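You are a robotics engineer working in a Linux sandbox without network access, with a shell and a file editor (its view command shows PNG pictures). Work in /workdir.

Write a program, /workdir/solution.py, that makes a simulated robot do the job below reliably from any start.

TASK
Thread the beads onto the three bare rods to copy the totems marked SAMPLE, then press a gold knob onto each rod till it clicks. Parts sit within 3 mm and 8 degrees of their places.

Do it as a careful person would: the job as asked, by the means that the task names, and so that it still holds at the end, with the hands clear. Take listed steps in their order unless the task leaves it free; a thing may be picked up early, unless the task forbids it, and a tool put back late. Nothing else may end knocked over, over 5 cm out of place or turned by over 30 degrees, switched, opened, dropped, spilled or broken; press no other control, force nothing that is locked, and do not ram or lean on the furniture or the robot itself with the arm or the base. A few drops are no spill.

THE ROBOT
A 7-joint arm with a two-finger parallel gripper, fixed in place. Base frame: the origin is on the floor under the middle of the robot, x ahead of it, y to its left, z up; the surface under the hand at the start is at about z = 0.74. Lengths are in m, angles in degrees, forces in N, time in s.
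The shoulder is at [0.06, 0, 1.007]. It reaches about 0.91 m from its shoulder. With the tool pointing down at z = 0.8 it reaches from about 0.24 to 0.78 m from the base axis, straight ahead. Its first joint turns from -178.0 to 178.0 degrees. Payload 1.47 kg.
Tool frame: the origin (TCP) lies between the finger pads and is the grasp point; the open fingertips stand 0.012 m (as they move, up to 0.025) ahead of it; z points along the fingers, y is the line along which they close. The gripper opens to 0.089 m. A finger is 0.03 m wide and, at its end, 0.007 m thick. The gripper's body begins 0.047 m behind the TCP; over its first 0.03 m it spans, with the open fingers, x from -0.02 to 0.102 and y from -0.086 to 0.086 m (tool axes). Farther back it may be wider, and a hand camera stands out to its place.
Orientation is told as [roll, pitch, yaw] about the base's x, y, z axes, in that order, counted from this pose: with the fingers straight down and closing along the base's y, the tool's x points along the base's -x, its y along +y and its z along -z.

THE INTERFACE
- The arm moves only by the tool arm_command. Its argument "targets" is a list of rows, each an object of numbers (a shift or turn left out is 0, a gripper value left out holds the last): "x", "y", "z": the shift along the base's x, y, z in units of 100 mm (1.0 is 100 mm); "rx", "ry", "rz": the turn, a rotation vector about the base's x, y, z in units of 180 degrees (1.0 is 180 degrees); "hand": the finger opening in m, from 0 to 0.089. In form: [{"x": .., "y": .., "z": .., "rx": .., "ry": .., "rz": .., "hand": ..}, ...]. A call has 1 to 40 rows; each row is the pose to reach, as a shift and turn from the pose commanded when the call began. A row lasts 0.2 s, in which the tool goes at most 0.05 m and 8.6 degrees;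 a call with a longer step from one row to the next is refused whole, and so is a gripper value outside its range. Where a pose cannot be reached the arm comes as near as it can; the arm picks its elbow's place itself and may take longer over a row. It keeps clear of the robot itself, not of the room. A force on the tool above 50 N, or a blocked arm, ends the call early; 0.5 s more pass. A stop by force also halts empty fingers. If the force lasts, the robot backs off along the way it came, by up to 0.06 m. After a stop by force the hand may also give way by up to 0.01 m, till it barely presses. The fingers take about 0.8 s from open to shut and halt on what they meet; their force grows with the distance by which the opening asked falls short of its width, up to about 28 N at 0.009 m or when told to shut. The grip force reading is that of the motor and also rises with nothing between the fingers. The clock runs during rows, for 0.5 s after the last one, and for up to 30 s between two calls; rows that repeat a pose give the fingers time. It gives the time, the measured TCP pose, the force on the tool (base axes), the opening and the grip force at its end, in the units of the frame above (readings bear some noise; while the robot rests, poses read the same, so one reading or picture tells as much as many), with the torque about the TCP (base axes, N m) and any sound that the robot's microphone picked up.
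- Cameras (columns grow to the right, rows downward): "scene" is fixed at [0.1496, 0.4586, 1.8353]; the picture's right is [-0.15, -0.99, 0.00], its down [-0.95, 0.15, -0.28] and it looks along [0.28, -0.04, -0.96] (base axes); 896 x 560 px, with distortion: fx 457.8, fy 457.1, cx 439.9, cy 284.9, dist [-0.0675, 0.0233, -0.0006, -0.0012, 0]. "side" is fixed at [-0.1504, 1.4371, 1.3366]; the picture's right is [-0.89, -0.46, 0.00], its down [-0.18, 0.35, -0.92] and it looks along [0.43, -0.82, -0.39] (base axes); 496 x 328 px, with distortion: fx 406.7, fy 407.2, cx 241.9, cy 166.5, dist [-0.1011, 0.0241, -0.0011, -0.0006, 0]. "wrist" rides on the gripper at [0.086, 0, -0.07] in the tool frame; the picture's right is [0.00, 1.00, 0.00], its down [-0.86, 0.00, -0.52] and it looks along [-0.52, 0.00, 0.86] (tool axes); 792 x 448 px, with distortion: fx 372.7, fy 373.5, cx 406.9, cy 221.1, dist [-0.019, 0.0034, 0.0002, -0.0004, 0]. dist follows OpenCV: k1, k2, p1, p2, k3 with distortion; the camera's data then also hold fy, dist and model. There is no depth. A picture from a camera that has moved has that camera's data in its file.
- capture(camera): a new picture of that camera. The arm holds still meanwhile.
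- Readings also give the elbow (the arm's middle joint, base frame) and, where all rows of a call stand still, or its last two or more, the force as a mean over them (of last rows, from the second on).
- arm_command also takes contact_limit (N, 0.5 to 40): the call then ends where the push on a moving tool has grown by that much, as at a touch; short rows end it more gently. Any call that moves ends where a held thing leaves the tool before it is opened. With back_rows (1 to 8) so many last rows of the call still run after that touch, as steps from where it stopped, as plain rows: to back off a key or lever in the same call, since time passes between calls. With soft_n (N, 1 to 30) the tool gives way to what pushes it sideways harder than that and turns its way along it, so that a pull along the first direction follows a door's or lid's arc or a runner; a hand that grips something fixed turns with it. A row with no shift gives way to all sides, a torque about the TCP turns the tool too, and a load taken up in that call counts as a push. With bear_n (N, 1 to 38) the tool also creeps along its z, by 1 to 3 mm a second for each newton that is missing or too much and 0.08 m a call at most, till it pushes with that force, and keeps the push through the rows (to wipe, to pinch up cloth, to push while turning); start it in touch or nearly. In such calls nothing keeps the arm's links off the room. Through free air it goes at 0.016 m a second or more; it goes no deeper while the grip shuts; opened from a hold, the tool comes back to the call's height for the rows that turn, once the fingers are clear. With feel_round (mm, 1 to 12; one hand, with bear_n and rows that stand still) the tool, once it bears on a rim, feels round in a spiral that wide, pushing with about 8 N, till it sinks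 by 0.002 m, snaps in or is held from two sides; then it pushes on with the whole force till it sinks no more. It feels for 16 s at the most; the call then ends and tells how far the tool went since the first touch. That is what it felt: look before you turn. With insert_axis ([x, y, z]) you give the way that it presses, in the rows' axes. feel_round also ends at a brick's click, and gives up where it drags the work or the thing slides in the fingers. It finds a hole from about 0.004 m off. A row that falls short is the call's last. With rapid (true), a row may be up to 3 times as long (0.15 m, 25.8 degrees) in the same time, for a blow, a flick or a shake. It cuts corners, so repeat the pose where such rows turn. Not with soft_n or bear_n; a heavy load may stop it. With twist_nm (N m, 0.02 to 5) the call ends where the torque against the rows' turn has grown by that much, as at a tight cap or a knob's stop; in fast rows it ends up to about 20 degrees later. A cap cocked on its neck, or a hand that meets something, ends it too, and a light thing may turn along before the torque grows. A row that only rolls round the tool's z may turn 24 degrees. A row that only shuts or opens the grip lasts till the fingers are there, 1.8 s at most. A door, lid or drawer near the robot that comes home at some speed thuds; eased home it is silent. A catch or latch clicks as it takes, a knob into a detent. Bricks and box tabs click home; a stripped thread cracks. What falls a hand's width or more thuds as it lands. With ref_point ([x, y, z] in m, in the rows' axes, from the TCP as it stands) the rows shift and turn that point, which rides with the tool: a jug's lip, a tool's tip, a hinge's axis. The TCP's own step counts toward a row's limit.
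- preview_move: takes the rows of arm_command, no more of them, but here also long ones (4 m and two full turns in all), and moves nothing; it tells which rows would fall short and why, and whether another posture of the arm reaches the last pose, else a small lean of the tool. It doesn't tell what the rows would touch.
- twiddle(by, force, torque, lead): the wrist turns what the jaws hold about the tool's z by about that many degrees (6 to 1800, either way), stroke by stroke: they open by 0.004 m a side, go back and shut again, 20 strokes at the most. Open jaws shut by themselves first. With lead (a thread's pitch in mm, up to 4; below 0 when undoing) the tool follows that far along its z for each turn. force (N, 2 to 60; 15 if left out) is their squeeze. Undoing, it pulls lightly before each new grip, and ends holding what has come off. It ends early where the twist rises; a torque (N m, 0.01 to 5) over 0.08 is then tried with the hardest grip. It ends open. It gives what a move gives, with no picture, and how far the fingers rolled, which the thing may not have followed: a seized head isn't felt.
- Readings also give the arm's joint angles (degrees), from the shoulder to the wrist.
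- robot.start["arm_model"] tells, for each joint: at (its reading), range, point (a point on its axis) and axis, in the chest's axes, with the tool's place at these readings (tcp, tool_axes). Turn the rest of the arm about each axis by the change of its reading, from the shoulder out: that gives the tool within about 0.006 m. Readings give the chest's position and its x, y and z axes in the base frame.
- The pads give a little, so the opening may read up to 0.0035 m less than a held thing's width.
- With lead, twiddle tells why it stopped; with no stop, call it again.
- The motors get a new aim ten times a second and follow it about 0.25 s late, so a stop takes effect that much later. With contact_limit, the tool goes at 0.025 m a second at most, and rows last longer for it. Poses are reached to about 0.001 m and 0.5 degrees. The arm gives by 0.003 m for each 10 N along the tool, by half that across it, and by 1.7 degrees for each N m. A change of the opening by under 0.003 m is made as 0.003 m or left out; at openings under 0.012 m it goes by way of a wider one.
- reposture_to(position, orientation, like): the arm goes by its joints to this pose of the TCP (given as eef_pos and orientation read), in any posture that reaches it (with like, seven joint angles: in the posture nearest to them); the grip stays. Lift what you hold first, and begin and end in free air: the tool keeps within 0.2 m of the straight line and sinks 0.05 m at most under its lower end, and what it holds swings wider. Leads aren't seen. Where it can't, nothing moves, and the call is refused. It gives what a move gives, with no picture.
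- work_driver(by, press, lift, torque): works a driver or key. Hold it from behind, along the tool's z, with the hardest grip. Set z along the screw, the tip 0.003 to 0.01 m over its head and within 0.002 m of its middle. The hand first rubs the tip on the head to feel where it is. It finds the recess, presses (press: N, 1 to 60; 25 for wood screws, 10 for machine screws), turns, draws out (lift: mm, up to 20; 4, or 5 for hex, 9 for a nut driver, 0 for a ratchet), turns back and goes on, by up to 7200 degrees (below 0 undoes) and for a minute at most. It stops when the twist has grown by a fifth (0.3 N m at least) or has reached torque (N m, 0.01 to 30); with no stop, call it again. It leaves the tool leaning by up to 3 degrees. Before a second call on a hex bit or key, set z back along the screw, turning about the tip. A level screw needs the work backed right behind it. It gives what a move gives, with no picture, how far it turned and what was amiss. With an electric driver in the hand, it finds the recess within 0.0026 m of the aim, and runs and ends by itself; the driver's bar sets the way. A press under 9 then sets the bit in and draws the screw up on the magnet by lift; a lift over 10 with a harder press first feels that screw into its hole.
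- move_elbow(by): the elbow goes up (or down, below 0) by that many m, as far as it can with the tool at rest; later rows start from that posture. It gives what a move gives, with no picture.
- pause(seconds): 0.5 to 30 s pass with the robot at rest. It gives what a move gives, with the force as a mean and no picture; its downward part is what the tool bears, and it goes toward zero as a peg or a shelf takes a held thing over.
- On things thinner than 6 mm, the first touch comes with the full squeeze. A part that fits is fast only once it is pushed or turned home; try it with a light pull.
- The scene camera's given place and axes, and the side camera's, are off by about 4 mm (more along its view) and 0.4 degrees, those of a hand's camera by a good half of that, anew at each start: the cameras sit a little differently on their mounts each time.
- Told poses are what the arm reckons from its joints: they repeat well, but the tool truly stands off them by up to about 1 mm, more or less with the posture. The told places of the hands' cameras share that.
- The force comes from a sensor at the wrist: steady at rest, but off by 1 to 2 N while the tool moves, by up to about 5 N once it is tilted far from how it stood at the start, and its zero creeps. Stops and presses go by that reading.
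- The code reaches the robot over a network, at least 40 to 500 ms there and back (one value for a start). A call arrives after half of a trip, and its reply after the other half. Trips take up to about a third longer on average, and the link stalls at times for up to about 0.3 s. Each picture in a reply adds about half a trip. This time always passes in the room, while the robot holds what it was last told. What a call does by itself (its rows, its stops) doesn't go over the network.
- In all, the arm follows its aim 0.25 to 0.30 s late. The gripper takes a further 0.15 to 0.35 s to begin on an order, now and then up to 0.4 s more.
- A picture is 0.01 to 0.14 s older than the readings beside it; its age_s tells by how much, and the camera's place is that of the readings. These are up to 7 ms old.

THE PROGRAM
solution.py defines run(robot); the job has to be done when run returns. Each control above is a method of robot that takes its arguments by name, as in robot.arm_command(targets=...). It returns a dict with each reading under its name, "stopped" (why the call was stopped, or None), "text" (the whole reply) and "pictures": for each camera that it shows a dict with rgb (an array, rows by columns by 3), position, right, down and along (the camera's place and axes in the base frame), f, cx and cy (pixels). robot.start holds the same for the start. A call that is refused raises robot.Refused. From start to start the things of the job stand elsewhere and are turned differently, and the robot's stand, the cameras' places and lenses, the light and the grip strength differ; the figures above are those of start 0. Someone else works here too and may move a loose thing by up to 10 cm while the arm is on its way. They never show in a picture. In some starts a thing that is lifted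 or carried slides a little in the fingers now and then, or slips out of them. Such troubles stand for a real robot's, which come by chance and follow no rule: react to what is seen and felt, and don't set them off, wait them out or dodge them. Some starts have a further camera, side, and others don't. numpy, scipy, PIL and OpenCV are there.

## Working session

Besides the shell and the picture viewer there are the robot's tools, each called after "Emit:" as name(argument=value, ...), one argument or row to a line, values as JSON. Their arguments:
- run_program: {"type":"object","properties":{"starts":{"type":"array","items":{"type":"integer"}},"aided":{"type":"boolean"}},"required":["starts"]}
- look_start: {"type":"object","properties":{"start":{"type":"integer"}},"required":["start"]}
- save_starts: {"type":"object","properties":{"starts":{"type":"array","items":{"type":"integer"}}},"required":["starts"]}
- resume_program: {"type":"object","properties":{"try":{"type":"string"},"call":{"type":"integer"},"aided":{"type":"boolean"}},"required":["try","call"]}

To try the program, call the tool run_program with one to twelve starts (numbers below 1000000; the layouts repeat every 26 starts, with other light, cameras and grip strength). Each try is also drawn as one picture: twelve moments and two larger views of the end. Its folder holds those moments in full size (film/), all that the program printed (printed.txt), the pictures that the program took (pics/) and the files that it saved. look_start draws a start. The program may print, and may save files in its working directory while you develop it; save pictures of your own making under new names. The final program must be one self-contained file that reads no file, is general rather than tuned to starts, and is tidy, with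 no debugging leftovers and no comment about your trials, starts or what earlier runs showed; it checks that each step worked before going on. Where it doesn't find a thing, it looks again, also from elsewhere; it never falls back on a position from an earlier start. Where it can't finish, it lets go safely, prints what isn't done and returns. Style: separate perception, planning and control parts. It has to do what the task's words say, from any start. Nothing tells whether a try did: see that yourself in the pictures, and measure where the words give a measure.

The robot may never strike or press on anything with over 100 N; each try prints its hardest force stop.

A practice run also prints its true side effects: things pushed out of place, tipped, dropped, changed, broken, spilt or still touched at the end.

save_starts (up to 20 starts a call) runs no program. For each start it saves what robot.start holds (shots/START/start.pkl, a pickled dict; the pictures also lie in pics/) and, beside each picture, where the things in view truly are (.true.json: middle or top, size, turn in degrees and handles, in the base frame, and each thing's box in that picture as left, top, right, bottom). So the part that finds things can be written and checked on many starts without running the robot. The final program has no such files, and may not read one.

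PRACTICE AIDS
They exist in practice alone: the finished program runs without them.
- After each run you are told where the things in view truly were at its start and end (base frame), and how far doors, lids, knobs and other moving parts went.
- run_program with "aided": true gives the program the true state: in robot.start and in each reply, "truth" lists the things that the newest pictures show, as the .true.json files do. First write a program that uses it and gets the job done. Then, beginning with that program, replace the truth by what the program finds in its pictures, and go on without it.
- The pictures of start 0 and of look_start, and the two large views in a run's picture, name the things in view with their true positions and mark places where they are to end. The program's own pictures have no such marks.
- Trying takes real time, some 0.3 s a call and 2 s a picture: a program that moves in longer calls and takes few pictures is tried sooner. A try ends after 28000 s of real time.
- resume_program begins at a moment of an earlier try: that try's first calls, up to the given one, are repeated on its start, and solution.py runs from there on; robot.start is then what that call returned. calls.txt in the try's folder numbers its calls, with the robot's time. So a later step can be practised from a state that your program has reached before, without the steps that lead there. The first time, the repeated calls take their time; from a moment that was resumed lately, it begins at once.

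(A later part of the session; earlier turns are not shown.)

```bash
cd /workdir && sed -n 950,1480p solution.py
```

```text
    """Tells whether a view shows bare table at a part's place. A shaded white bead has its hue, but has edges."""
    return view.shares(part.cloud)[TABLE] > 0.6 and not refitted(view, part)


def shows(view, bead):
    """Tells whether a view shows a bead at its place. Much else looks white, so a white one has to hide all paint."""
    if bead.colour == "white":
        return view.shares(bead.cloud)[WHITE + 1:].sum() < 0.15 and misfit(view, bead) < 1.4
    return paint_share(view, bead) > 0.45


def fit_held(view, grip):
    """Where a part truly sits in the fingers, starting from where it is thought to; also gives the misfit.

    Its weight and a rod can only push it up or down and tip it. A level slide shows just in its size, which
    tells less than the look before the grasp did, so that is believed only where nothing else fits.
    """
    y = view.tool_axes[:, 1]
    fits = []
    for slide, sideways, reaches in ((0.003, 0.0, (10, 6, 4, 3, 2)), (0.008, 0.008, (30, 20, 12, 6, 4, 3, 2))):
        part = grip.carried_to(view.tcp, view.tool_axes)
        freedom = motions(slide * UP, 0.0005 * y, sideways * np.cross(y, UP), np.r_[0, 0, 0, 15 * slide * y],
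                          np.r_[0, 0, 0, 0.01 * np.cross(y, part.axis)])
        fit_to_edges([(view, part)], {part: freedom}, reaches)
        fits.append((misfit(view, part) + 30 * sideways, part))
    part = min(fits, key=lambda fit: fit[0])[1]
    return part.held_by(view.tcp, view.tool_axes), misfit(view, part)


class Scene:
    """The table and the things on it, as the pictures have shown them so far."""

    def __init__(self):
        self.light = self.table = self.base = self.sample = None
        self.doubts = {}  # for each loose part, how unsure its place and kind are
        self.failed_grasps = []

    @property
    def parts(self):
        return list(self.doubts)

    def find_fixtures(self, views, spot):
        """Finds the table, the base and the sample; tells whether all were seen."""
        self.light = table_colour(views, spot)
        for view in views:
            view.label_colours(self.light)
        self.table = find_table(views, self.light)
        self.base, self.sample = find_base(views, self.table), find_sample(views, self.table)
        if self.sample:
            centre_on_paint(self.sample, views)
        return bool(self.base and self.sample)

    def loose_part_of(self, view):
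        """A view without the sample and the threaded beads."""
        stand = box_corners(np.r_[-SAMPLE_HALF, TABLE_Z - SAMPLE_TOP], np.r_[SAMPLE_HALF, 0])
        totems = box_corners((-0.12, -0.035, 0), (0.12, 0.035, SAMPLE_HEIGHT))
        clouds = [self.sample.place(stand), self.sample.place(totems)]
        clouds += [part.cloud for index in range(3) for part in self.base.parts(index)]
        return view.without([cloud for cloud in clouds if view.depth(cloud).max() > 0.05])

    def note_parts(self, view):
        """Adds the loose parts that a view shows, and forgets those whose places it shows bare."""
        view = self.loose_part_of(view)
        for part in self.parts:
            if lies_bare(view, part):
                del self.doubts[part]
        for part, error in detect_parts(view, self.table):
            rivals = [old for old in self.doubts if np.linalg.norm(old.centre - part.centre) < 0.024]
            if not any(self.stands(old, view, part, error) for old in rivals):
                for old in rivals:
                    del self.doubts[old]
                self.doubts[part] = doubt_of(view, part, error)

    def stands(self, old, view, new, error):
        """Tells whether a known part holds its place against a new sighting. From above, some shapes look alike."""
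        alike = (old.kind, old.upright) == (new.kind, new.upright)
        moved = alike and np.linalg.norm(old.centre - new.centre) > 0.008
        if moved or self.doubts[old] >= UNSURE or paint_share(view, old) < 0.3:
            return False
        rival = not alike and refitted(view, old)
        return (doubt_of(view, new, error) > self.doubts[old] + 0.15
                or rival and misfit(view, rival) < error + 0.25 * (old.kind != new.kind))

    def distrust_parts(self):
        self.doubts = dict.fromkeys(self.doubts, UNSURE)

    def update(self, view):
        """Takes in a new view. Tells whether the base is still known."""
        known = view.shares(self.base.corners)[TABLE] < 0.2 or self.follow_base(view)
        self.note_parts(view)
        return known

    def confirm(self, view, part):
        """A part as a view from close by shows it, or None if it isn't about there."""
        for old in self.parts:
            if old.kind == part.kind and np.linalg.norm(old.centre - part.centre) < 0.012:
                new = refitted(view, old) or (old if view.shares(old.cloud)[TABLE] < 0.25 else None)
                if new:
                    self.doubts[new] = self.doubts.pop(old)
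                else:
                    self.doubts[old] = UNSURE
                return new
        return None

    def calibrate(self, views, reaches):
        """Betters the calibration, so that these views agree on where the beads are."""
        views, sightings = [self.loose_part_of(view) for view in views], []
        for part in self.parts:
            showing = [view for view in views
                       if view.inside(view.project(part.cloud)).all() and paint_share(view, part) > 0.55]
            if part.shape is not KNOB and part.upright and len(showing) > 1:
                sightings += [(view, part) for view in showing]
        if sightings:
            fit_to_edges(sightings, {part: SLIDING for _, part in sightings}, reaches, views[0].calibration)

    def follow_base(self, *views):
        """Fits the base to new views, also where it has been moved; tells whether it fits.

        A level view tells little of the distance, so there it is first shifted just across the line of sight.
        """
        right, _, along = views[0].axes
        trials = [(self.base, motions(0.002 * right, 0.002 * UP), 1.2)] if along[2] > -0.5 else []
        trials += [(self.base, SLIDING_AND_TURNING / 4, 1.15), (None, SLIDING_AND_TURNING / 4, 1.0)]
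        for guess, freedom, most in trials:
            guess = guess or find_base(views, self.table)
            if guess:
                heading = self.base.heading + wrap(2 * (guess.heading - self.base.heading)) / 2
                plate = replace(self.base, centre=at_height(guess.centre, PLATE_TOP), heading=heading)
                fit_to_edges([(view, plate) for view in views], {plate: freedom}, (6, 4, 3, 3))
                if min(misfit(view, plate) for view in views) < most:
                    self.base = plate
                    return True
        return False


# ======================================================================================
# Planning: reach, clearance and routes
# ======================================================================================

UPPER_ARM, UPPER_ARM_KINK = 0.2977, 10.16
FOREARM, FOREARM_KINK = 0.3512, 12.75
FLANGE_TO_TCP, WRIST_OFFSET = 0.247, 0.076
# Spheres that hold the forearm: how far each lies before the wrist and to the right, and its radius
FOREARM_SPHERES = np.array([(0.0, -0.01, 0.062), (0.0, 0.06, 0.064), (0.05, 0.075, 0.056), (0.1, 0.06, 0.058),
                            (0.14, 0.02, 0.068), (0.19, 0.0, 0.072), (0.25, 0.0, 0.08), (0.31, 0.0, 0.085)])
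ELBOW_RADIUS, ELBOW_OFFSET = 0.07, 0.075
MOST_SWING = 102  # farther to the left, the arm comes near the robot's mast


@dataclass
class Posture:
    """The arm with its elbow up."""
    elbow: np.ndarray
    wrist: np.ndarray
    stretch: float  # from the shoulder to the wrist
    wrist_roll: float
    wrist_bend: float
    hand_roll: float
    spheres: np.ndarray  # the middles of spheres that hold the forearm and the elbow

    @property
    def strain(self):
        """Zero with room to spare, and one at a limit of the reach or of a joint."""
        return max(0.0, (self.stretch - 0.618) / 0.02, (0.2 - self.stretch) / 0.03, (abs(self.wrist_roll) - 105) / 20,
                   (24 - self.wrist_bend) / 10, (self.wrist_bend - 140) / 10, (abs(self.hand_roll) - 150) / 15,
                   (azimuth(self.wrist) - MOST_SWING + 4) / 14)

    @property
    def feasible(self):
        return self.strain < 1

    @property
    def joint_angles(self):
        swing, links = azimuth(self.wrist), (self.elbow - SHOULDER, self.wrist - self.elbow)
        upper, fore = (np.degrees(np.arctan2(link @ level(swing), link[2])) for link in links)
        upper, fore = upper - UPPER_ARM_KINK, fore % 360 + FOREARM_KINK
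        return np.array([swing, upper, 0, fore - upper, self.wrist_roll, self.wrist_bend, self.hand_roll]).tolist()


def posture_for(pose):
    x, _, z = pose.axes.T
    wrist = flange = pose.p - FLANGE_TO_TCP * z
    for _ in range(8):
        stretch = np.linalg.norm(wrist - SHOULDER)
        outward, left = unit(wrist - SHOULDER), level(azimuth(wrist) + 90)
        along = min((stretch ** 2 + UPPER_ARM ** 2 - FOREARM ** 2) / (2 * stretch), UPPER_ARM)
        elbow = SHOULDER + along * outward + np.sqrt(max(UPPER_ARM ** 2 - along ** 2, 0)) * np.cross(outward, left)
        forearm = turned(left * np.radians(FOREARM_KINK)) @ unit(wrist - elbow)
        ahead = unit(forearm - (forearm @ z) * z + 1e-9)
        wrist = (wrist + 3 * (flange - WRIST_OFFSET * ahead)) / 4
    hinge = np.cross(ahead, z)
    wrist_roll = np.degrees(np.arctan2(np.cross(left, hinge) @ forearm, left @ hinge))
    hand_roll = wrap(np.degrees(np.arctan2(np.cross(ahead, x) @ z, ahead @ x)) + pose.turn) - pose.turn
    spheres = np.r_[wrist - FOREARM_SPHERES[:, :2] @ [forearm, hinge], [elbow, elbow - ELBOW_OFFSET * left]]
    return Posture(elbow, wrist, stretch, wrist_roll, angle_between(forearm, z), hand_roll, spheres)


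def column(centre, r, low, high):
    """Points on an upright cylinder."""
    heights = np.linspace(low, high, int((high - low) / 0.01) + 2)
    return np.concatenate([circle(r, z, max(6, int(r * 600))) for z in heights]) + at_height(centre, 0)


def slab(plate, half, low, high):
    """Points on the sides and the top of a block that lies along a plate."""
    xs, ys = (np.linspace(-h, h, int(h / 0.006) + 1) for h in half)
    top = np.array([[x, y, 0.0] for x in xs for y in ys])
    rim = top[(np.abs(top[:, :2]) > half - 1e-6).any(axis=1)]
    layers = [top + UP * high] + [rim + UP * z for z in np.arange(low, high, 0.015)]
    return plate.place(np.concatenate(layers) - UP * plate.centre[2])


@dataclass(eq=False)
class Room:
    """What the arm must keep clear of: points on the things, the table and the wall."""
    points: np.ndarray
    table: Table

    def clearance(self, pose, opening):
        """The least gap, up to 0.05 m, that the hand and the forearm leave."""
        axes, boxes, posture = pose.axes, hand_boxes(opening), posture_for(pose)
        corners = np.array([box_corners(*box) for box in boxes]) @ axes.T + pose.p
        radii = np.r_[FOREARM_SPHERES[:, 2], ELBOW_RADIUS, ELBOW_RADIUS]
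        gaps = [0.05, corners[len(finger_boxes(opening)):, :, 2].min() - TABLE_Z, self.table.from_wall(corners).min(),
                (posture.spheres[:, 2] - radii).min() - TABLE_Z, (cdist(self.points, posture.spheres) - radii).min()]
        low, high = corners.min(axis=(0, 1)) - 0.05, corners.max(axis=(0, 1)) + 0.05
        near = np.all((self.points > low) & (self.points < high), axis=1)
        local = ((self.points[near] - pose.p) @ axes)[:, None]
        out = np.maximum(boxes[:, 0] - local, local - boxes[:, 1])
        gaps.append(np.min(np.linalg.norm(np.maximum(out, 0), axis=2) + np.minimum(out.max(axis=2), 0), initial=1.0))
        return min(gaps)


def camera_pose(position, looking, tilt, twist=0.0):
    """The tool pose that puts the camera at a place, with the fingers toward `looking` and below its view."""
    pose = Pose.headed(position, looking + 180 + twist, tilt)
    return pose.moved_to(position - pose.axes @ CAMERA_SEAT)


def survey_poses(heading, side, shift=0.0):
    """A near and a far sweep that show the table round this heading; shifted ones look closer to the robot, too."""
    near = [(0.40, 1.10, 0 if shift else 25, side * a) for a in (45, 0, -45)]
    far = [(0.56, 1.14, 50, side * a) for a in (-51, -17, 17, 51)]
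    return [Pose(around_shoulder(r, min(heading + a + shift, MOST_SWING), z), 0, tilt) for r, z, tilt, a in near + far]


def overview_pose(spot):
    """A view of the table round a spot."""
    r, tilt = (np.interp(radius(spot), (0.3, 0.5, 0.7), values) for values in ((0.36, 0.42, 0.54), (0, 20, 35)))
    return Pose(around_shoulder(r, min(azimuth(spot), MOST_SWING), 1.11), 0, tilt)


def calibration_poses(spot, side):
    """Views of one spot from all round."""
    spot = around_shoulder(np.clip(radius(spot), 0.40, 0.52), azimuth(spot), 1.0)
    return [Pose(spot + UP * lift, side * turn, tilt)
            for turn, tilt, lift in ((-135, 0, 0.0), (-45, 10, 0.04), (45, 0, -0.02), (135, -15, 0.03))]


def sample_poses(sample, room):
    """Level views of the sample's front, the squarest first."""
    poses = []
    for aslant in (0, 15, -15, 30, -30, 42, -42):
        looking = sample.heading + 90 + aslant
        for twist in (0, 15, -15):
            pose = camera_pose(at_height(sample.centre, 1.02) - 0.29 * level(looking), looking, -52, twist)
            if abs(pose.turn) < 150 and posture_for(pose).feasible and room.clearance(pose, 0.0) > 0.025:
                poses.append(pose)
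                break
    return poses


def room_of(scene, but=None, rod=None):
    """The room as the scene has it, without one loose part or one of the rods."""
    points = [slab(scene.sample, SAMPLE_HALF, TABLE_Z, SAMPLE_TOP), slab(scene.base, PLATE_HALF, TABLE_Z, PLATE_TOP)]
    points += [part.cloud[::4] for part in scene.parts if part is not but]
    for index in range(3):
        points.append(column(scene.sample.rod(index), 0.03, SAMPLE_TOP, SAMPLE_TOP + SAMPLE_HEIGHT))
        if index != rod:
            height = PLATE_TOP + (scene.base.rod_lengths[index] or SAMPLE_HEIGHT)
            points.append(column(scene.base.rod(index), ROD_RADIUS, PLATE_TOP, height))
            points += [part.cloud[::4] + UP * 0.003 for part in scene.base.parts(index)]
    return Room(np.concatenate(points), scene.table)


TRAVEL_HEIGHTS = (0.99, 1.04, 1.09, 1.14)
TABLE_GAP = 0.0015  # under the fingertips when they grip
SIDE_GAP = 0.007  # between an open finger and the part
LOOK_BACK = 0.065  # from where a part gets its last look
TURNS = np.arange(-135, 136, 15)


def cheapest(options, judge):
    """Of (effort, option) pairs, the least sum of effort and penalty, and its option; None if all are ruled out."""
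    best, least = None, np.inf
    for effort, option in sorted(options, key=lambda pair: pair[0]):
        if effort >= least:
            break
        cost = effort + judge(option)
        if cost < least:
            best, least = option, cost
    return least, best


def hazard(room, poses, opening):
    """A penalty for poses that come close to something or to a limit; infinite if one touches or is out of reach."""
    strain = max(posture_for(pose).strain for pose in poses)
    gap = min(room.clearance(pose, opening) for pose in poses) if strain < 1 else 0.0
    return np.inf if gap < 0.002 else 3 * max(1 - gap / 0.016, 0) ** 2 + strain ** 2


def effort_of(pose, start):
    return abs(pose.turn) / 200 + abs(pose.turn - start.turn) / 300 + max(abs(pose.turn) - 110, 0) / 50


def raised(pose, z):
    """The pose at a travel height, drawn in as far as the reach demands."""
    for r in np.arange(max(radius(pose.p), 0.26), 0.26, -0.02):
        high = replace(pose, p=around_shoulder(r, azimuth(pose.p), max(z, pose.p[2])))
        if posture_for(high).stretch < 0.625:
            return high
    return replace(pose, p=around_shoulder(0.26, azimuth(pose.p), max(z, pose.p[2])))


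def drawn_in(pose):
    """The pose with the fingers straight down, at an easy reach."""
    return Pose(around_shoulder(np.clip(radius(pose.p), 0.36, 0.52), azimuth(pose.p), pose.p[2]), pose.turn)


def way_between(a, b, step=0.025):
    length, angle = a.span(b)
    return [a.blend(b, share) for share in np.linspace(0, 1, int(max(length / step, angle / 10)) + 2)[1:]]


def plan_route(room, start, goal, opening):
    """Poses that lead from one pose up, over all things and down to another."""
    def judge(route):
        poses = [pose for a, b in zip(route, route[1:]) for pose in way_between(a, b, 0.04)]
        if not all(posture_for(pose).feasible for pose in poses[:-1]):
            return np.inf
        gap = min(room.clearance(pose, opening) for pose in poses)
        return np.inf if gap < 0.005 else 10 * max(1 - gap / 0.035, 0) ** 2

    options = []
    for z in TRAVEL_HEIGHTS:
        first, last = raised(start, z), raised(goal, z)
        middle = first.blend(last, 0.5)
        plain = [raised(drawn_in(pose), z) for pose in (first, middle, last)]
        options += [(10 * z + extra, [first, *via, last])
                    for extra, via in ((0, []), (0.7, plain[1:2]), (1.4, plain[::2]))]
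    _, route = cheapest(options, judge)
    if not route:
        raise Trouble("no free way leads there")
    return route + [goal]


def opening_for(shape):
    return 2 * (shape.radius + SIDE_GAP)


def grasp_pose(part, heading, tilt):
    """The pose that has a part's waist between the pads, with their lowest corner just over the table."""
    room = part.centre[2] - TABLE_Z - TABLE_GAP + 0.0005
    from_side = min(0.0152, 3 * room / (cosd(tilt) + 3 * abs(sind(tilt))))
    from_tip = (room - from_side * abs(sind(tilt))) / cosd(tilt)
    waist = np.array([np.sign(tilt) * (from_side - 0.0152), 0, fingertip(2 * part.shape.radius) - from_tip])
    pose = Pose.headed(part.centre, heading, tilt)
    return pose.shifted(UP * 0.0005 - pose.axes @ waist)


def backed_off(pose, by):
    """A pose on the line along which a grasp is approached and left."""
    return pose.shifted(by * unit(UP - pose.axes[:, 2]))


def grasp_hazard(room, grasp, opening):
    """The penalty for a grasp with its approach."""
    near = backed_off(grasp, LOOK_BACK)
    penalty = hazard(room, [grasp, backed_off(grasp, 0.015), backed_off(grasp, 0.04), near], opening)
    if penalty < np.inf:
        penalty += hazard(room, way_between(near, raised(near, TRAVEL_HEIGHTS[0])), opening)
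    return penalty


def upright_pose(grip, foot, turn):
    """The pose that holds a part upright with its foot at a place."""
    x, y, z = grip.axis
    pose = Pose(foot, turn, np.degrees(np.arctan2(x, -z)), -np.degrees(np.arcsin(y)))
    return pose.shifted(-pose.axes @ grip.foot)


def threading_depth(grip, free_length):
    """How far a held part can go down a rod before the fingers meet the stack or the rod meets the palm."""
    pad = box_corners((-0.0152, 0, -0.01), (0.0152, 0, fingertip(2 * grip.shape.radius)))
    to_stack = free_length - 0.002 + min(((pad - grip.foot) @ grip.axis).min(), 0)
    to_palm = (grip.foot[2] + 0.041) / max(-grip.axis[2], 0.1)
    return float(np.clip(min(to_stack, to_palm), 0.006, SOCKET_DEPTH - 0.002 if grip.shape is KNOB else 0.06))


def plan_threading(room, grip, base, index, start):
    """The cost of the best way to put a held part on a rod, and its (turn of the hand, depth)."""
    def judge(option):
        turn, depth = option
        poses = [upright_pose(grip, tip + UP * height, turn) for height in (-depth, -depth / 2, 0.0, 0.03, 0.06)]
        return hazard(room, poses, opening_for(grip.shape))

    tip, deepest = base.tip(index), threading_depth(grip, base.free_length(index))
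    return cheapest([(effort_of(Pose(tip, turn), start) + 25 * (deepest - depth), (turn, depth))
                     for turn in TURNS for depth in np.unique(np.minimum(deepest, (0.06, 0.04, 0.016)))], judge)


@dataclass
class Grasp:
    """A way to grasp a part: the hand's heading, counted from the part's own, and its tilt."""
    aslant: float
    tilt: float

    def pose(self, part):
        own = azimuth(part.centre) if part.upright else heading_of(-part.axis)
        return grasp_pose(part, own + self.aslant, self.tilt)

    def grip(self, part):
        """The part in the tool frame, with its head toward the hand if either end may be the head."""
        pose = self.pose(part)
        grip = part.held_by(pose.p, pose.axes)
        return replace(grip, axis=-grip.axis) if part.shape.reversible and grip.axis[2] > 0 else grip


def standing_grasps():
    return [(abs(tilt) / 20 + (tilt < 0) / 4, Grasp(turn, tilt))
            for tilt in (0, 10, -10, 15, 20, -18, 25, 30, 35, 42, 50) for turn in TURNS]


def with_efforts(scene, part, options, start):
    """Adds to (effort, grasp) pairs the effort of going there, and more for each like grasp that has failed."""
    for effort, grasp in options:
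        pose = grasp.pose(part)
        failures = sum(length < 0.02 and angle < 14 for length, angle in map(pose.span, scene.failed_grasps))
        yield effort + effort_of(pose, start) + 3 * failures, grasp


def plan_grasp(scene, part, index, start):
    """The cost of the best grasp for taking a part to a rod, and that grasp."""
    table_room, rod_room = room_of(scene, but=part), room_of(scene, but=part, rod=index)
    onward = {}

    def judge(grasp):
        grip = grasp.grip(part)
        lean = round(np.degrees(np.arctan2(grip.axis[0], -grip.axis[2])))
        if abs(lean) >= 75:
            return np.inf
        if lean not in onward:
            onward[lean] = plan_threading(rod_room, grip, scene.base, index, Pose(grip.centre))[0]
        if onward[lean] == np.inf:
            return np.inf
        return onward[lean] + grasp_hazard(table_room, grasp.pose(part), opening_for(part.shape))

    options = standing_grasps() if part.upright else [
        (abs(tilt - 48) / 15, Grasp(aslant, tilt)) for tilt in (54, 48, 42, 36, 30, 20, 10) for aslant in (0, 180)]
    return cheapest(with_efforts(scene, part, options, start), judge)


def plan_lifting(scene, part, start):
    """The cost of the best grasp for just shifting a part, and that grasp."""
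    room = room_of(scene, but=part)
    options = standing_grasps() if part.upright else [
        (abs(tilt) / 20 + abs(aslant) / 8, Grasp(end + aslant, tilt))
        for tilt in (0, 10, -10, 20, -18, 28, -28, 35, 42, 50) for end in (0, 180) for aslant in range(-60, 61, 15)]
    return cheapest(with_efforts(scene, part, options, start),
                    lambda grasp: grasp_hazard(room, grasp.pose(part), opening_for(part.shape)))


def choose(scene, parts, plan):
    """Of like parts, the one that is easiest to take by a plan, with its grasp; or None."""
    plans = {part: plan(part) for part in parts}
    part = min(parts, key=lambda part: plans[part][0] + scene.doubts[part])
    return plans[part][1] and (part, plans[part][1])


def plan_put_down(scene, grip, tilt, index, start):
    """A pose that sets a held part down on a free spot, best one from where it can be taken to a rod; or None."""
    def judge(pose):
        penalty = grasp_hazard(room, pose, opening_for(grip.shape))
        if penalty == np.inf or index is None:
            return 2 * penalty
        return 2 * penalty + min(plan_grasp(scene, grip.carried_to(pose.p, pose.axes), index, pose)[0], 20)

    room, options = room_of(scene), []
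    for r in (0.36, 0.42, 0.48, 0.54):
        for heading in azimuth(scene.table.centre) + np.arange(-70, 71, 10):
            spot = around_shoulder(r, heading, TABLE_Z)
            free = min(np.linalg.norm((room.points - spot)[:, :2], axis=1).min(), scene.table.margin(spot), 0.12)
            for pose in (Pose(spot, turn, tilt) for turn in (-105, -75, 75, 105) if free > 0.045):
                pose = pose.shifted(UP * (TABLE_Z - grip.carried_to(pose.p, pose.axes).cloud[:, 2].min()))
                effort = 2 * np.linalg.norm(pose.p - start.p) + abs(pose.turn - start.turn) / 300
                options.append((effort + 20 * (0.12 - free), pose))
    return cheapest(sorted(options, key=lambda option: option[0])[:48], judge)[1]


def pressing_pose(top, turn, tilt):
    """The pose that has the middle of the shut fingertips at a place."""
    pose = Pose(top, turn, tilt)
    return pose.shifted(-fingertip(0.0) * pose.axes[:, 2])


def plan_pressing(room, top, start, opening):
    """The cost of the most upright way to press down from a place, and its (turn, tilt)."""
    def judge(option):
        return hazard(room, [pressing_pose(top + UP * z, *option) for z in (-0.032, 0.0)], opening)

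    return cheapest([(tilt / 3 + effort_of(Pose(top, turn), start), (turn, tilt))
                     for tilt in range(0, 41, 4) for turn in TURNS], judge)


def giving_way(axes, force):
    """By how much the arm must be told to go into something to push on it with this force."""
    return axes @ (np.array([0.00015, 0.00015, 0.0003]) * (force @ axes))


# ======================================================================================
# Control
# ======================================================================================

ROW_LENGTH, ROW_ANGLE, MOST_ROWS = 0.045, 8.0, 40


def steps_along(route, step=ROW_LENGTH):
    """The poses, one for each row, that lead along a route with a soft start and stop."""
    poses = []
    for a, b in zip(route, route[1:]):
        length, angle = a.span(b)
```

```bash
cd /workdir && sed -n 1480,1995p solution.py
```

```text
        length, angle = a.span(b)
        count = int(np.ceil(max(length / step, angle / ROW_ANGLE, 1e-6)))
        shares = (np.arange(count) + 0.5) / count if count > 1 else []
        poses += [a.blend(b, share) for share in shares] + [b]
    return poses


class Arm:
    """Moves the arm. Rows count from the pose that it was last told, so that is kept track of."""

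    def __init__(self, robot):
        self.robot, self.calibration = robot, Calibration(robot.start["arm_model"])
        self.reading, self.sounds = robot.start, ""
        self.pose = Pose(np.array(robot.start["eef_pos"]), -robot.start["joint angles"][6])
        self._adopt_measured_pose()

    @property
    def error(self):
        """The shift and the turn from the tool's pose as read to its true pose."""
        shift, turn = np.split(self.calibration.effects(self.reading["joint angles"], self.reading["eef_pos"])
                               @ self.calibration.errors, 2)
        return shift, turned(turn)

    @property
    def position(self):
        return self.reading["eef_pos"] + self.error[0]

    @property
    def axes(self):
        return self.error[1] @ tool_axes(self.reading)

    @property
    def opening(self):
        return self.reading["gripper_width"]

    @property
    def force(self):
        return np.array(self.reading["ft_force"])

    @property
    def heard_click(self):
        return "snap" in self.sounds or "click" in self.sounds

    def _call(self, control, **arguments):
        try:
            self.reading = control(**arguments)
        except self.robot.Refused as refusal:
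            raise Trouble(str(refusal)) from refusal
        self.sounds += str(self.reading.get("heard", ""))

    def _measured_aim(self):
        """The pose that the arm must have been told, to stand where it does under its load."""
        axes, load = tool_axes(self.reading), self.force * (np.linalg.norm(self.force) > 8)
        return self.reading["eef_pos"] - giving_way(axes, load), axes

    def _adopt_measured_pose(self):
        self.told_p, self.told_axes = self._measured_aim()
        self.pose = Pose.from_axes(self.told_p + self.error[0], self.axes, self.pose.turn)

    def _send(self, poses, hand=None, **options):
        """One call. Tells whether the tool came to its last pose."""
        shift, turn = self.error
        aims = [(pose.p - shift, turn.T @ pose.axes) for pose in poses]
        grip = {} if hand is None else {"hand": float(np.clip(hand, 0.0, FULL_OPENING))}
        rows = [np.r_[(p - self.told_p) * 10, rotation_between(self.told_axes, axes) / np.pi] for p, axes in aims]
        self._call(self.robot.arm_command, **options,
                   targets=[dict(zip(("x", "y", "z", "rx", "ry", "rz"), row.tolist())) | grip for row in rows])
        (goal_p, goal_axes), (p, axes) = aims[-1], self._measured_aim()
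        miss, twist = p - goal_p, rotation_between(goal_axes, axes)
        self.pose = poses[-1]
        if self.reading["stopped"] or np.linalg.norm(miss) > 0.003 or np.linalg.norm(twist) > np.radians(1.5):
            self._adopt_measured_pose()
            return False
        self.told_p, self.told_axes = goal_p + 0.2 * miss, turned(0.2 * twist) @ goal_axes
        return True

    def follow(self, route, hand=None, step=ROW_LENGTH):
        """Goes through free air by these poses."""
        poses = steps_along([self.pose] + route, step) + route[-1:]
        for i in range(0, len(poses), MOST_ROWS):
            part = poses[i:i + MOST_ROWS]
            if self._send(part, hand):
                continue
            nearly = not self.reading["stopped"] and np.linalg.norm(self.pose.p - part[-1].p) < 0.015
            if not (nearly and self._send(steps_along([self.pose, part[-1]]), hand)):
                raise Trouble(self.reading["stopped"] or "the arm fell short of its goal")

    def feel_to(self, goal, limit, step=0.005):
        """Goes slowly to a pose, and tells whether it came there without a touch."""
        return self._send(steps_along([self.pose, goal], step), contact_limit=limit)

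    def push(self, by):
        """Shifts the aim, also where the tool bears on something and so doesn't follow."""
        self._call(self.robot.arm_command, targets=[dict(zip("xyz", (by * 10).tolist()))])
        self.told_p, self.pose = self.told_p + by, self.pose.shifted(by)
        if self.reading["stopped"]:
            self._adopt_measured_pose()
            raise Trouble(self.reading["stopped"])

    def set_fingers(self, opening):
        self._call(self.robot.arm_command, targets=[{"hand": float(min(opening, FULL_OPENING))}])

    def reposture(self, pose):
        """Goes to a pose in the plain posture, with the elbow up and the wrist unwound."""
        orientation = Rotation.from_matrix(pose.axes * [-1, 1, -1]).as_euler("xyz", degrees=True)
        self._call(self.robot.reposture_to, position=pose.p.tolist(), orientation=orientation.tolist(),
                   like=posture_for(pose).joint_angles)
        self.pose = pose
        self._adopt_measured_pose()

    def raise_elbow(self):
        """The elbow drifts sideways as the arm swings; this brings it back up."""
        if np.linalg.norm(posture_for(self.pose).elbow - self.reading["elbow"]) > 0.05:
            with suppress(Trouble):
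                self.reposture(self.pose)

    def look(self):
        picture = self.robot.capture(camera="wrist")["pictures"]["wrist"]
        return View(picture, self.calibration, self.reading["joint angles"], self.position, self.axes, self.opening)


# ======================================================================================
# The job
# ======================================================================================

HOVER = 0.03  # of a held part over the rod's tip while it is lined up
PAD_GIVE = 0.0004  # by which the opening reads less than a held part's width


class Job:
    """The steps of the job, each of which checks its outcome."""

    def __init__(self, robot):
        self.arm, self.scene = Arm(robot), Scene()
        camera = robot.start["pictures"]["scene"]
        along = np.array(camera["along"])
        self.workplace = camera["position"] + along * (TABLE_Z - camera["position"][2]) / along[2]
        self.grip = None  # the held part, in the tool frame
        self.tilt_at_pick = 0.0

    # ---------------------------------------------------------------- moving and looking

    def look(self):
        view = self.arm.look()
        if self.scene.light is not None:
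            view.label_colours(self.scene.light)
        return view

    def past_grip(self, view):
        """A view without the held part."""
        return view.without([self.grip.carried_to(view.tcp, view.tool_axes).cloud]) if self.grip else view

    def route_to(self, goal, hand=None, rod=None, but=None):
        opening = max(self.arm.opening, hand or 0.0)
        return plan_route(room_of(self.scene, but, rod), self.arm.pose, goal, opening)

    def travel(self, goal, hand=None, rod=None):
        length, angle = self.arm.pose.span(goal)
        if length > 0.012 or angle > 10:
            self.arm.follow(self.route_to(goal, hand, rod)[:-1], hand)
            self.arm.raise_elbow()
        self.arm.follow([goal], hand)

    def hover_over(self, kind, index, height, opening):
        """Brings the fingertips over a rod that was just given a part. Gives their (turn, tilt) and the view."""
        scene = self.scene
        for _ in range(3):
            point = scene.base.tip(index) + UP * height
            _, lean = plan_pressing(room_of(scene, rod=index), point, self.arm.pose, opening)
            if not lean:
                raise Trouble("the rod is out of reach")
            self.travel(pressing_pose(point, *lean), opening, rod=index)
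            view = self.look()
            if not scene.follow_base(view.without([scene.base.next_part(index, kind).cloud])):
                self.find_base_again()
            elif np.linalg.norm(scene.base.tip(index) + UP * height - point) < 0.008:
                return lean, view
        raise Trouble("the base's place stays unsure")

    # ---------------------------------------------------------------- getting to know the scene

    def sweep(self, shift):
        heading = azimuth(self.workplace)
        views = []
        for pose in survey_poses(heading, 1 if azimuth(self.arm.pose.p) > heading else -1, shift):
            if not views:
                self.arm.follow([raised(self.arm.pose, 1.12)], hand=0.0)
            self.arm.follow([pose])
            self.arm.raise_elbow()
            views.append(self.past_grip(self.look()))
        return views

    def survey(self):
        """Finds the things, calibrates the camera on them and reads the sample."""
        scene, views = self.scene, []
        for shift in (0, 15, -15):
            views += self.sweep(shift)
            if scene.find_fixtures(views, self.workplace):
                break
        else:
            raise Trouble("the base and the sample were not both found")
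        fronts = sample_poses(scene.sample, room_of(scene))
        side = 1 if not fronts or fronts[0].turn > 0 else -1
        for pose in calibration_poses(scene.base.centre, side):
            if posture_for(pose).feasible and room_of(scene).clearance(pose, 0.0) > 0.02:
                self.travel(pose)
                views.append(self.look())
        for view in views:
            scene.note_parts(view)
        scene.calibrate(views, (8, 5, 3, 2, 2))
        scene.follow_base(*views)
        self.read_sample(fronts, views)

    def read_sample(self, poses, others):
        scene, fronts = self.scene, []
        for pose in poses:
            self.travel(pose)
            fronts.append(self.look())
            on_hand = [part.kind for part in scene.parts]
            earlier, scene.sample = scene.sample, read_sample(scene.sample, fronts[-2:], others, on_hand)
            lacking = Counter(sum(scene.sample.stacks, [])) - Counter(on_hand)
            if not lacking or len(fronts) > 2 and earlier.stacks == scene.sample.stacks:
                break
        if not fronts:
            raise Trouble("the sample can't be seen from the front")
        if cosd(scene.base.heading - scene.sample.heading) < 0:
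            scene.base.heading += 180
        scene.base.rod_lengths = tuple(height_of(stack) + ROD_SPARE for stack in scene.sample.stacks)

    def search(self, kind):
        """The loose parts of this kind. Where none is known, it looks round the hand, then all over the table."""
        def nearby():
            self.travel(overview_pose(self.arm.position), hand=0.0)
            return [self.look()]

        for find_views in (list, nearby, *(partial(self.sweep, shift) for shift in (0, 17, -17))):
            for view in find_views():
                self.scene.update(view)
            parts = [part for part in self.scene.parts if part.kind == kind]
            if parts:
                return parts
            self.scene.distrust_parts()
        raise Hopeless(f"no loose {name_of(kind)} was found")

    # ---------------------------------------------------------------- taking and setting down

    def check_on(self, part, view):
        """Takes in a view of a part and what is round it, and gives the part as it lies now."""
        if not self.scene.update(view):
            self.find_base_again()
            raise Trouble("the base has been moved")
        seen = self.scene.confirm(view, part)
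        if not seen:
            raise Trouble(f"the {name_of(part.kind)} is not where it was")
        return seen

    def find_base_again(self):
        views = self.sweep(0)
        if not self.scene.follow_base(*views):
            raise Trouble("the base was not found again")

    def approach(self, part, grasp):
        """Brings the open fingers round a part, looking at it all the way. Gives the part as it lies."""
        arm, name, opening = self.arm, name_of(part.kind), opening_for(part.shape)
        planned, views = grasp.pose(part), []
        arm.follow(self.route_to(backed_off(planned, LOOK_BACK), opening)[:-1], opening)
        arm.raise_elbow()
        for by in (LOOK_BACK, 0.036):
            views.append(self.look())
            part = self.check_on(part, views[-1])
            self.scene.calibrate(views, (3, 2))
            pose = grasp.pose(part)
            if planned.span(pose)[1] > 25 or grasp_hazard(room_of(self.scene, but=part), pose, opening) == np.inf:
                raise Trouble(f"the {name} can't be grasped as planned")
            arm.follow([backed_off(pose, by)])
        view = self.look()
        if lies_bare(view, part):
            self.scene.note_parts(view)
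            raise Trouble(f"the {name} is not where it was")
        if not arm.feel_to(pose, 8.0) and np.linalg.norm(arm.position - pose.p) > 0.003:
            raise Trouble(f"the hand met something on its way to the {name}")
        return part

    def pick(self, part, grasp):
        """Grasps a part, checks its width between the fingers and lifts it."""
        arm, scene = self.arm, self.scene
        scene.failed_grasps.append(grasp.pose(part))  # till it has worked
        part = self.approach(part, grasp)
        arm.set_fingers(0.0)
        self.grip = replace(grasp.grip(part), centre=(part.centre - arm.position) @ arm.axes * [1, 0, 1])
        self.tilt_at_pick = grasp.tilt
        del scene.doubts[part]
        square = part.upright or grasp.aslant % 180 == 0
        if square and abs(arm.opening + PAD_GIVE - 2 * part.shape.radius) > 0.0022:
            self.let_go()
            raise Trouble(f"the fingers missed the {name_of(part.kind)}")
        scene.failed_grasps.pop()
        arm.follow([backed_off(grasp.pose(part), LOOK_BACK)])

    def let_go(self):
        self.arm.set_fingers(max(opening_for(self.grip.shape), self.arm.opening + 0.01))
        self.grip = None

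    def put_down(self, index=None):
        """Sets the held part on a free spot of the table, from where it can be taken to a rod."""
        arm, grip = self.arm, self.grip
        pose = plan_put_down(self.scene, grip, self.tilt_at_pick, index, arm.pose)
        if not pose:
            raise Trouble("there is no free spot to set the part down")
        self.travel(backed_off(pose, LOOK_BACK))
        arm.follow([backed_off(pose, 0.02)])
        arm.feel_to(pose, 5.0)
        self.scene.doubts[grip.carried_to(arm.position, arm.axes)] = UNSURE
        self.let_go()
        arm.follow([backed_off(pose, LOOK_BACK)])

    def fetch(self, kind, index):
        """Takes up a part so that it can go onto a rod. Where all lie awkwardly, one is shifted first."""
        scene = self.scene
        for _ in range(3):
            parts = self.search(kind)
            choice = choose(scene, parts, partial(plan_grasp, scene, index=index, start=self.arm.pose))
            if choice:
                return self.pick(*choice)
            choice = choose(scene, parts, partial(plan_lifting, scene, start=self.arm.pose))
            if not choice:
                break
            self.pick(*choice)
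            self.put_down(index)
        raise Trouble(f"there is no way to grasp the {name_of(kind)}")

    # ---------------------------------------------------------------- threading and pressing

    def line_up(self, index):
        """Holds the part over a rod and looks where both truly are. Gives the hand's turn and the depth to go."""
        arm, scene = self.arm, self.scene
        for _ in range(4):
            _, option = plan_threading(room_of(scene, rod=index), self.grip, scene.base, index, arm.pose)
            if not option:
                raise BadGrip("the part can't be brought onto the rod as it is held")
            turn, depth = option
            hover = upright_pose(self.grip, scene.base.tip(index) + UP * HOVER, turn)
            self.travel(hover, rod=index)
            view = self.look()
            self.grip, error = fit_held(view, self.grip)
            if error > 1.1:
                raise BadGrip("the part has turned in the fingers")
            if not scene.follow_base(self.past_grip(view)):
                self.find_base_again()
                continue
            length, angle = hover.span(upright_pose(self.grip, scene.base.tip(index) + UP * HOVER, turn))
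            if length < 0.006 and angle < 6:
                return turn, min(depth, threading_depth(self.grip, scene.base.free_length(index)))
        raise Trouble("the part could not be lined up with the rod")

    def sunk(self, index):
        """How far the held part's foot is below a rod's tip."""
        return self.scene.base.tip(index)[2] - self.grip.carried_to(self.arm.position, self.arm.axes).foot[2]

    def feel_onto(self, index, depth):
        """Lowers the held part step by step, giving way as its chamfer leads it. Tells whether it came that deep."""
        arm = self.arm
        start, unloaded, load, stalls = arm.position, arm.force, np.zeros(3), 0
        for _ in range(20):
            before = self.sunk(index)
            aside = at_height(load, 0) * (np.hypot(*load[:2]) > 0.6)
            down = min(np.interp(load[2], (1.0, 3.0, 6.0), (0.002, 0.0007, 0.0)), max(depth - before, 0.0007))
            arm.push(0.0003 * aside / max(1, np.linalg.norm(aside) / 3) - UP * down)
            load = arm.force - unloaded
            if self.sunk(index) > depth - 0.0005:
                return True
            stalls = stalls + 1 if load[2] > 3 and self.sunk(index) < before + 0.0003 else 0
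            if stalls > 3 or np.hypot(*(arm.position - start)[:2]) > 0.004:
                break
        return False

    def find_rod(self, index):
        """Gets the held part onto a rod's tip, probing round it where that fails. Gives the depth to go."""
        arm = self.arm
        for side, spread in ((0, 0.0025), (90, 0.0025), (0, 0.005)):
            turn, depth = self.line_up(index)
            for aside in np.outer((0, spread, -spread), level(arm.pose.heading + side)):
                arm.follow([upright_pose(self.grip, self.scene.base.tip(index) + aside + UP * 0.003, turn)])
                if self.feel_onto(index, min(depth, 0.007)):
                    return depth
                arm.follow([arm.pose.shifted(UP * (self.sunk(index) + 0.008))])
            arm.follow([arm.pose.shifted(UP * HOVER)])
        raise BadGrip("the part does not go onto the rod")

    def thread(self, index):
        """Lowers the held part down a rod and lets it go."""
        arm = self.arm
        depth = self.find_rod(index)
        if depth > self.sunk(index) + 0.002:
            arm.feel_to(arm.pose.shifted(UP * (self.sunk(index) - depth)), 8.0)
        rise = self.sunk(index) + 0.045
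        self.let_go()
        arm.follow([arm.pose.shifted(UP * rise)])

    def sees_on_rod(self, kind, index):
        """Tells whether a bead lies on top of a stack. Where one look doesn't show it, it looks from elsewhere."""
        scene = self.scene
        if shows(self.look(), scene.base.next_part(index, kind)):
            return True
        _, view = self.hover_over(kind, index, 0.05, opening=0.06)
        found = shows(view, scene.base.next_part(index, kind))
        if not found:
            scene.note_parts(view)
        return found

    def put_on(self, kind, index, holds):
        """Gets a part of this kind onto a rod; `holds` is the check that it is there."""
        for _ in range(8):
            try:
                if self.grip and self.grip.kind != kind:
                    self.put_down()
                if not self.grip:
                    self.fetch(kind, index)
                self.thread(index)
            except Hopeless:
                raise
            except Trouble as trouble:
                over_rod = np.hypot(*(self.arm.position - self.scene.base.rod(index))[:2]) < 0.05
                self.recover(trouble, index)
                if self.grip or not over_rod:
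                    continue
            if holds(kind, index):
                self.scene.base = self.scene.base.topped(index, kind)
                return
        raise Trouble(f"the {name_of(kind)} could not be put on its rod")

    def recover(self, trouble, index):
        """Takes the hand up, and sets down a part that has to be grasped anew."""
        arm = self.arm
        if self.grip and arm.opening < 2 * self.grip.shape.radius - 0.012:
            self.let_go()
        with suppress(Trouble):
            arm.follow([arm.pose.shifted(UP * 0.05)])
        if self.grip and isinstance(trouble, BadGrip):
            self.put_down(index)

    def bear_down(self, force):
        """Pushes straight down, step by step, up to a click or a force. Tells whether it clicked."""
        arm = self.arm
        start, unloaded, arm.sounds = arm.position, arm.force, ""
        for _ in range(18):
            load = arm.force - unloaded
            if arm.heard_click or load[2] > force:
                break
            give = 0.0004 * at_height(load, 0) / max(1, np.hypot(*load[:2]) / 5)
            arm.push(at_height(start + give - arm.position, -0.0025))
        return arm.heard_click

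    def press_home(self, kind, index):
        """Presses on a knob's point with the shut fingertips till it clicks.

        Tells whether one is there at all: that is felt, as in a picture a yellow bead may pass for it.
        """
        arm, scene = self.arm, self.scene
        height = kind[1].height - SOCKET_DEPTH
        for force in (24.0, 30.0, 36.0):
            lean, _ = self.hover_over(kind, index, height + 0.02, opening=0.0)
            top = scene.base.tip(index) + UP * height
            arm.follow([pressing_pose(top + UP * 0.01, *lean)])
            touched = not arm.feel_to(pressing_pose(top - UP * 0.01, *lean), 3.0, step=0.002)
            clicked = touched and self.bear_down(force)
            arm.follow([pressing_pose(top + UP * 0.02, *lean)])
            if clicked or not touched:
                return clicked
        raise Trouble("the knob did not click")

    def top_up(self, wanted, holds):
        """Puts on each rod what it lacks of its wanted stack, the farthest first. Tells why any are left short."""
        undone = {}
        for index in sorted(wanted, key=lambda index: -radius(self.scene.base.rod(index))):
            try:
                for kind in wanted[index][len(self.scene.base.stacks[index]):]:
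                    self.put_on(kind, index, holds)
            except Trouble as trouble:
                undone[index] = str(trouble)
                self.come_clear()
        return undone

    def build(self):
        """Does the job as far as it can be done. Gives the reason for each totem that is left unfinished."""
        try:
            self.survey()
        except Trouble as trouble:
            return dict.fromkeys(range(3), str(trouble))
        totems = dict(enumerate(self.scene.sample.stacks))
        undone = self.top_up(totems, self.sees_on_rod)
        if undone:  # with the other beads out of the way, it may work now
            undone = self.top_up(totems, self.sees_on_rod)
        threaded = {index: totem + [GOLD_KNOB] for index, totem in totems.items() if index not in undone}
        return undone | self.top_up(threaded, self.press_home)

    def come_clear(self):
        """Sets down whatever is held, and takes the hand up and away from everything."""
        with suppress(Trouble):
            if self.grip:
                self.put_down()
        with suppress(Trouble):
            self.arm.follow([raised(self.arm.pose, 1.08)])


def run(robot):
    job = Job(robot)
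    undone = job.build()
    job.come_clear()
    for index, reason in undone.items():
        print(f"The {('left', 'middle', 'right')[index]} totem is not done: {reason}.")
    if not undone:
        print("All three totems are built and their knobs have clicked.")
```

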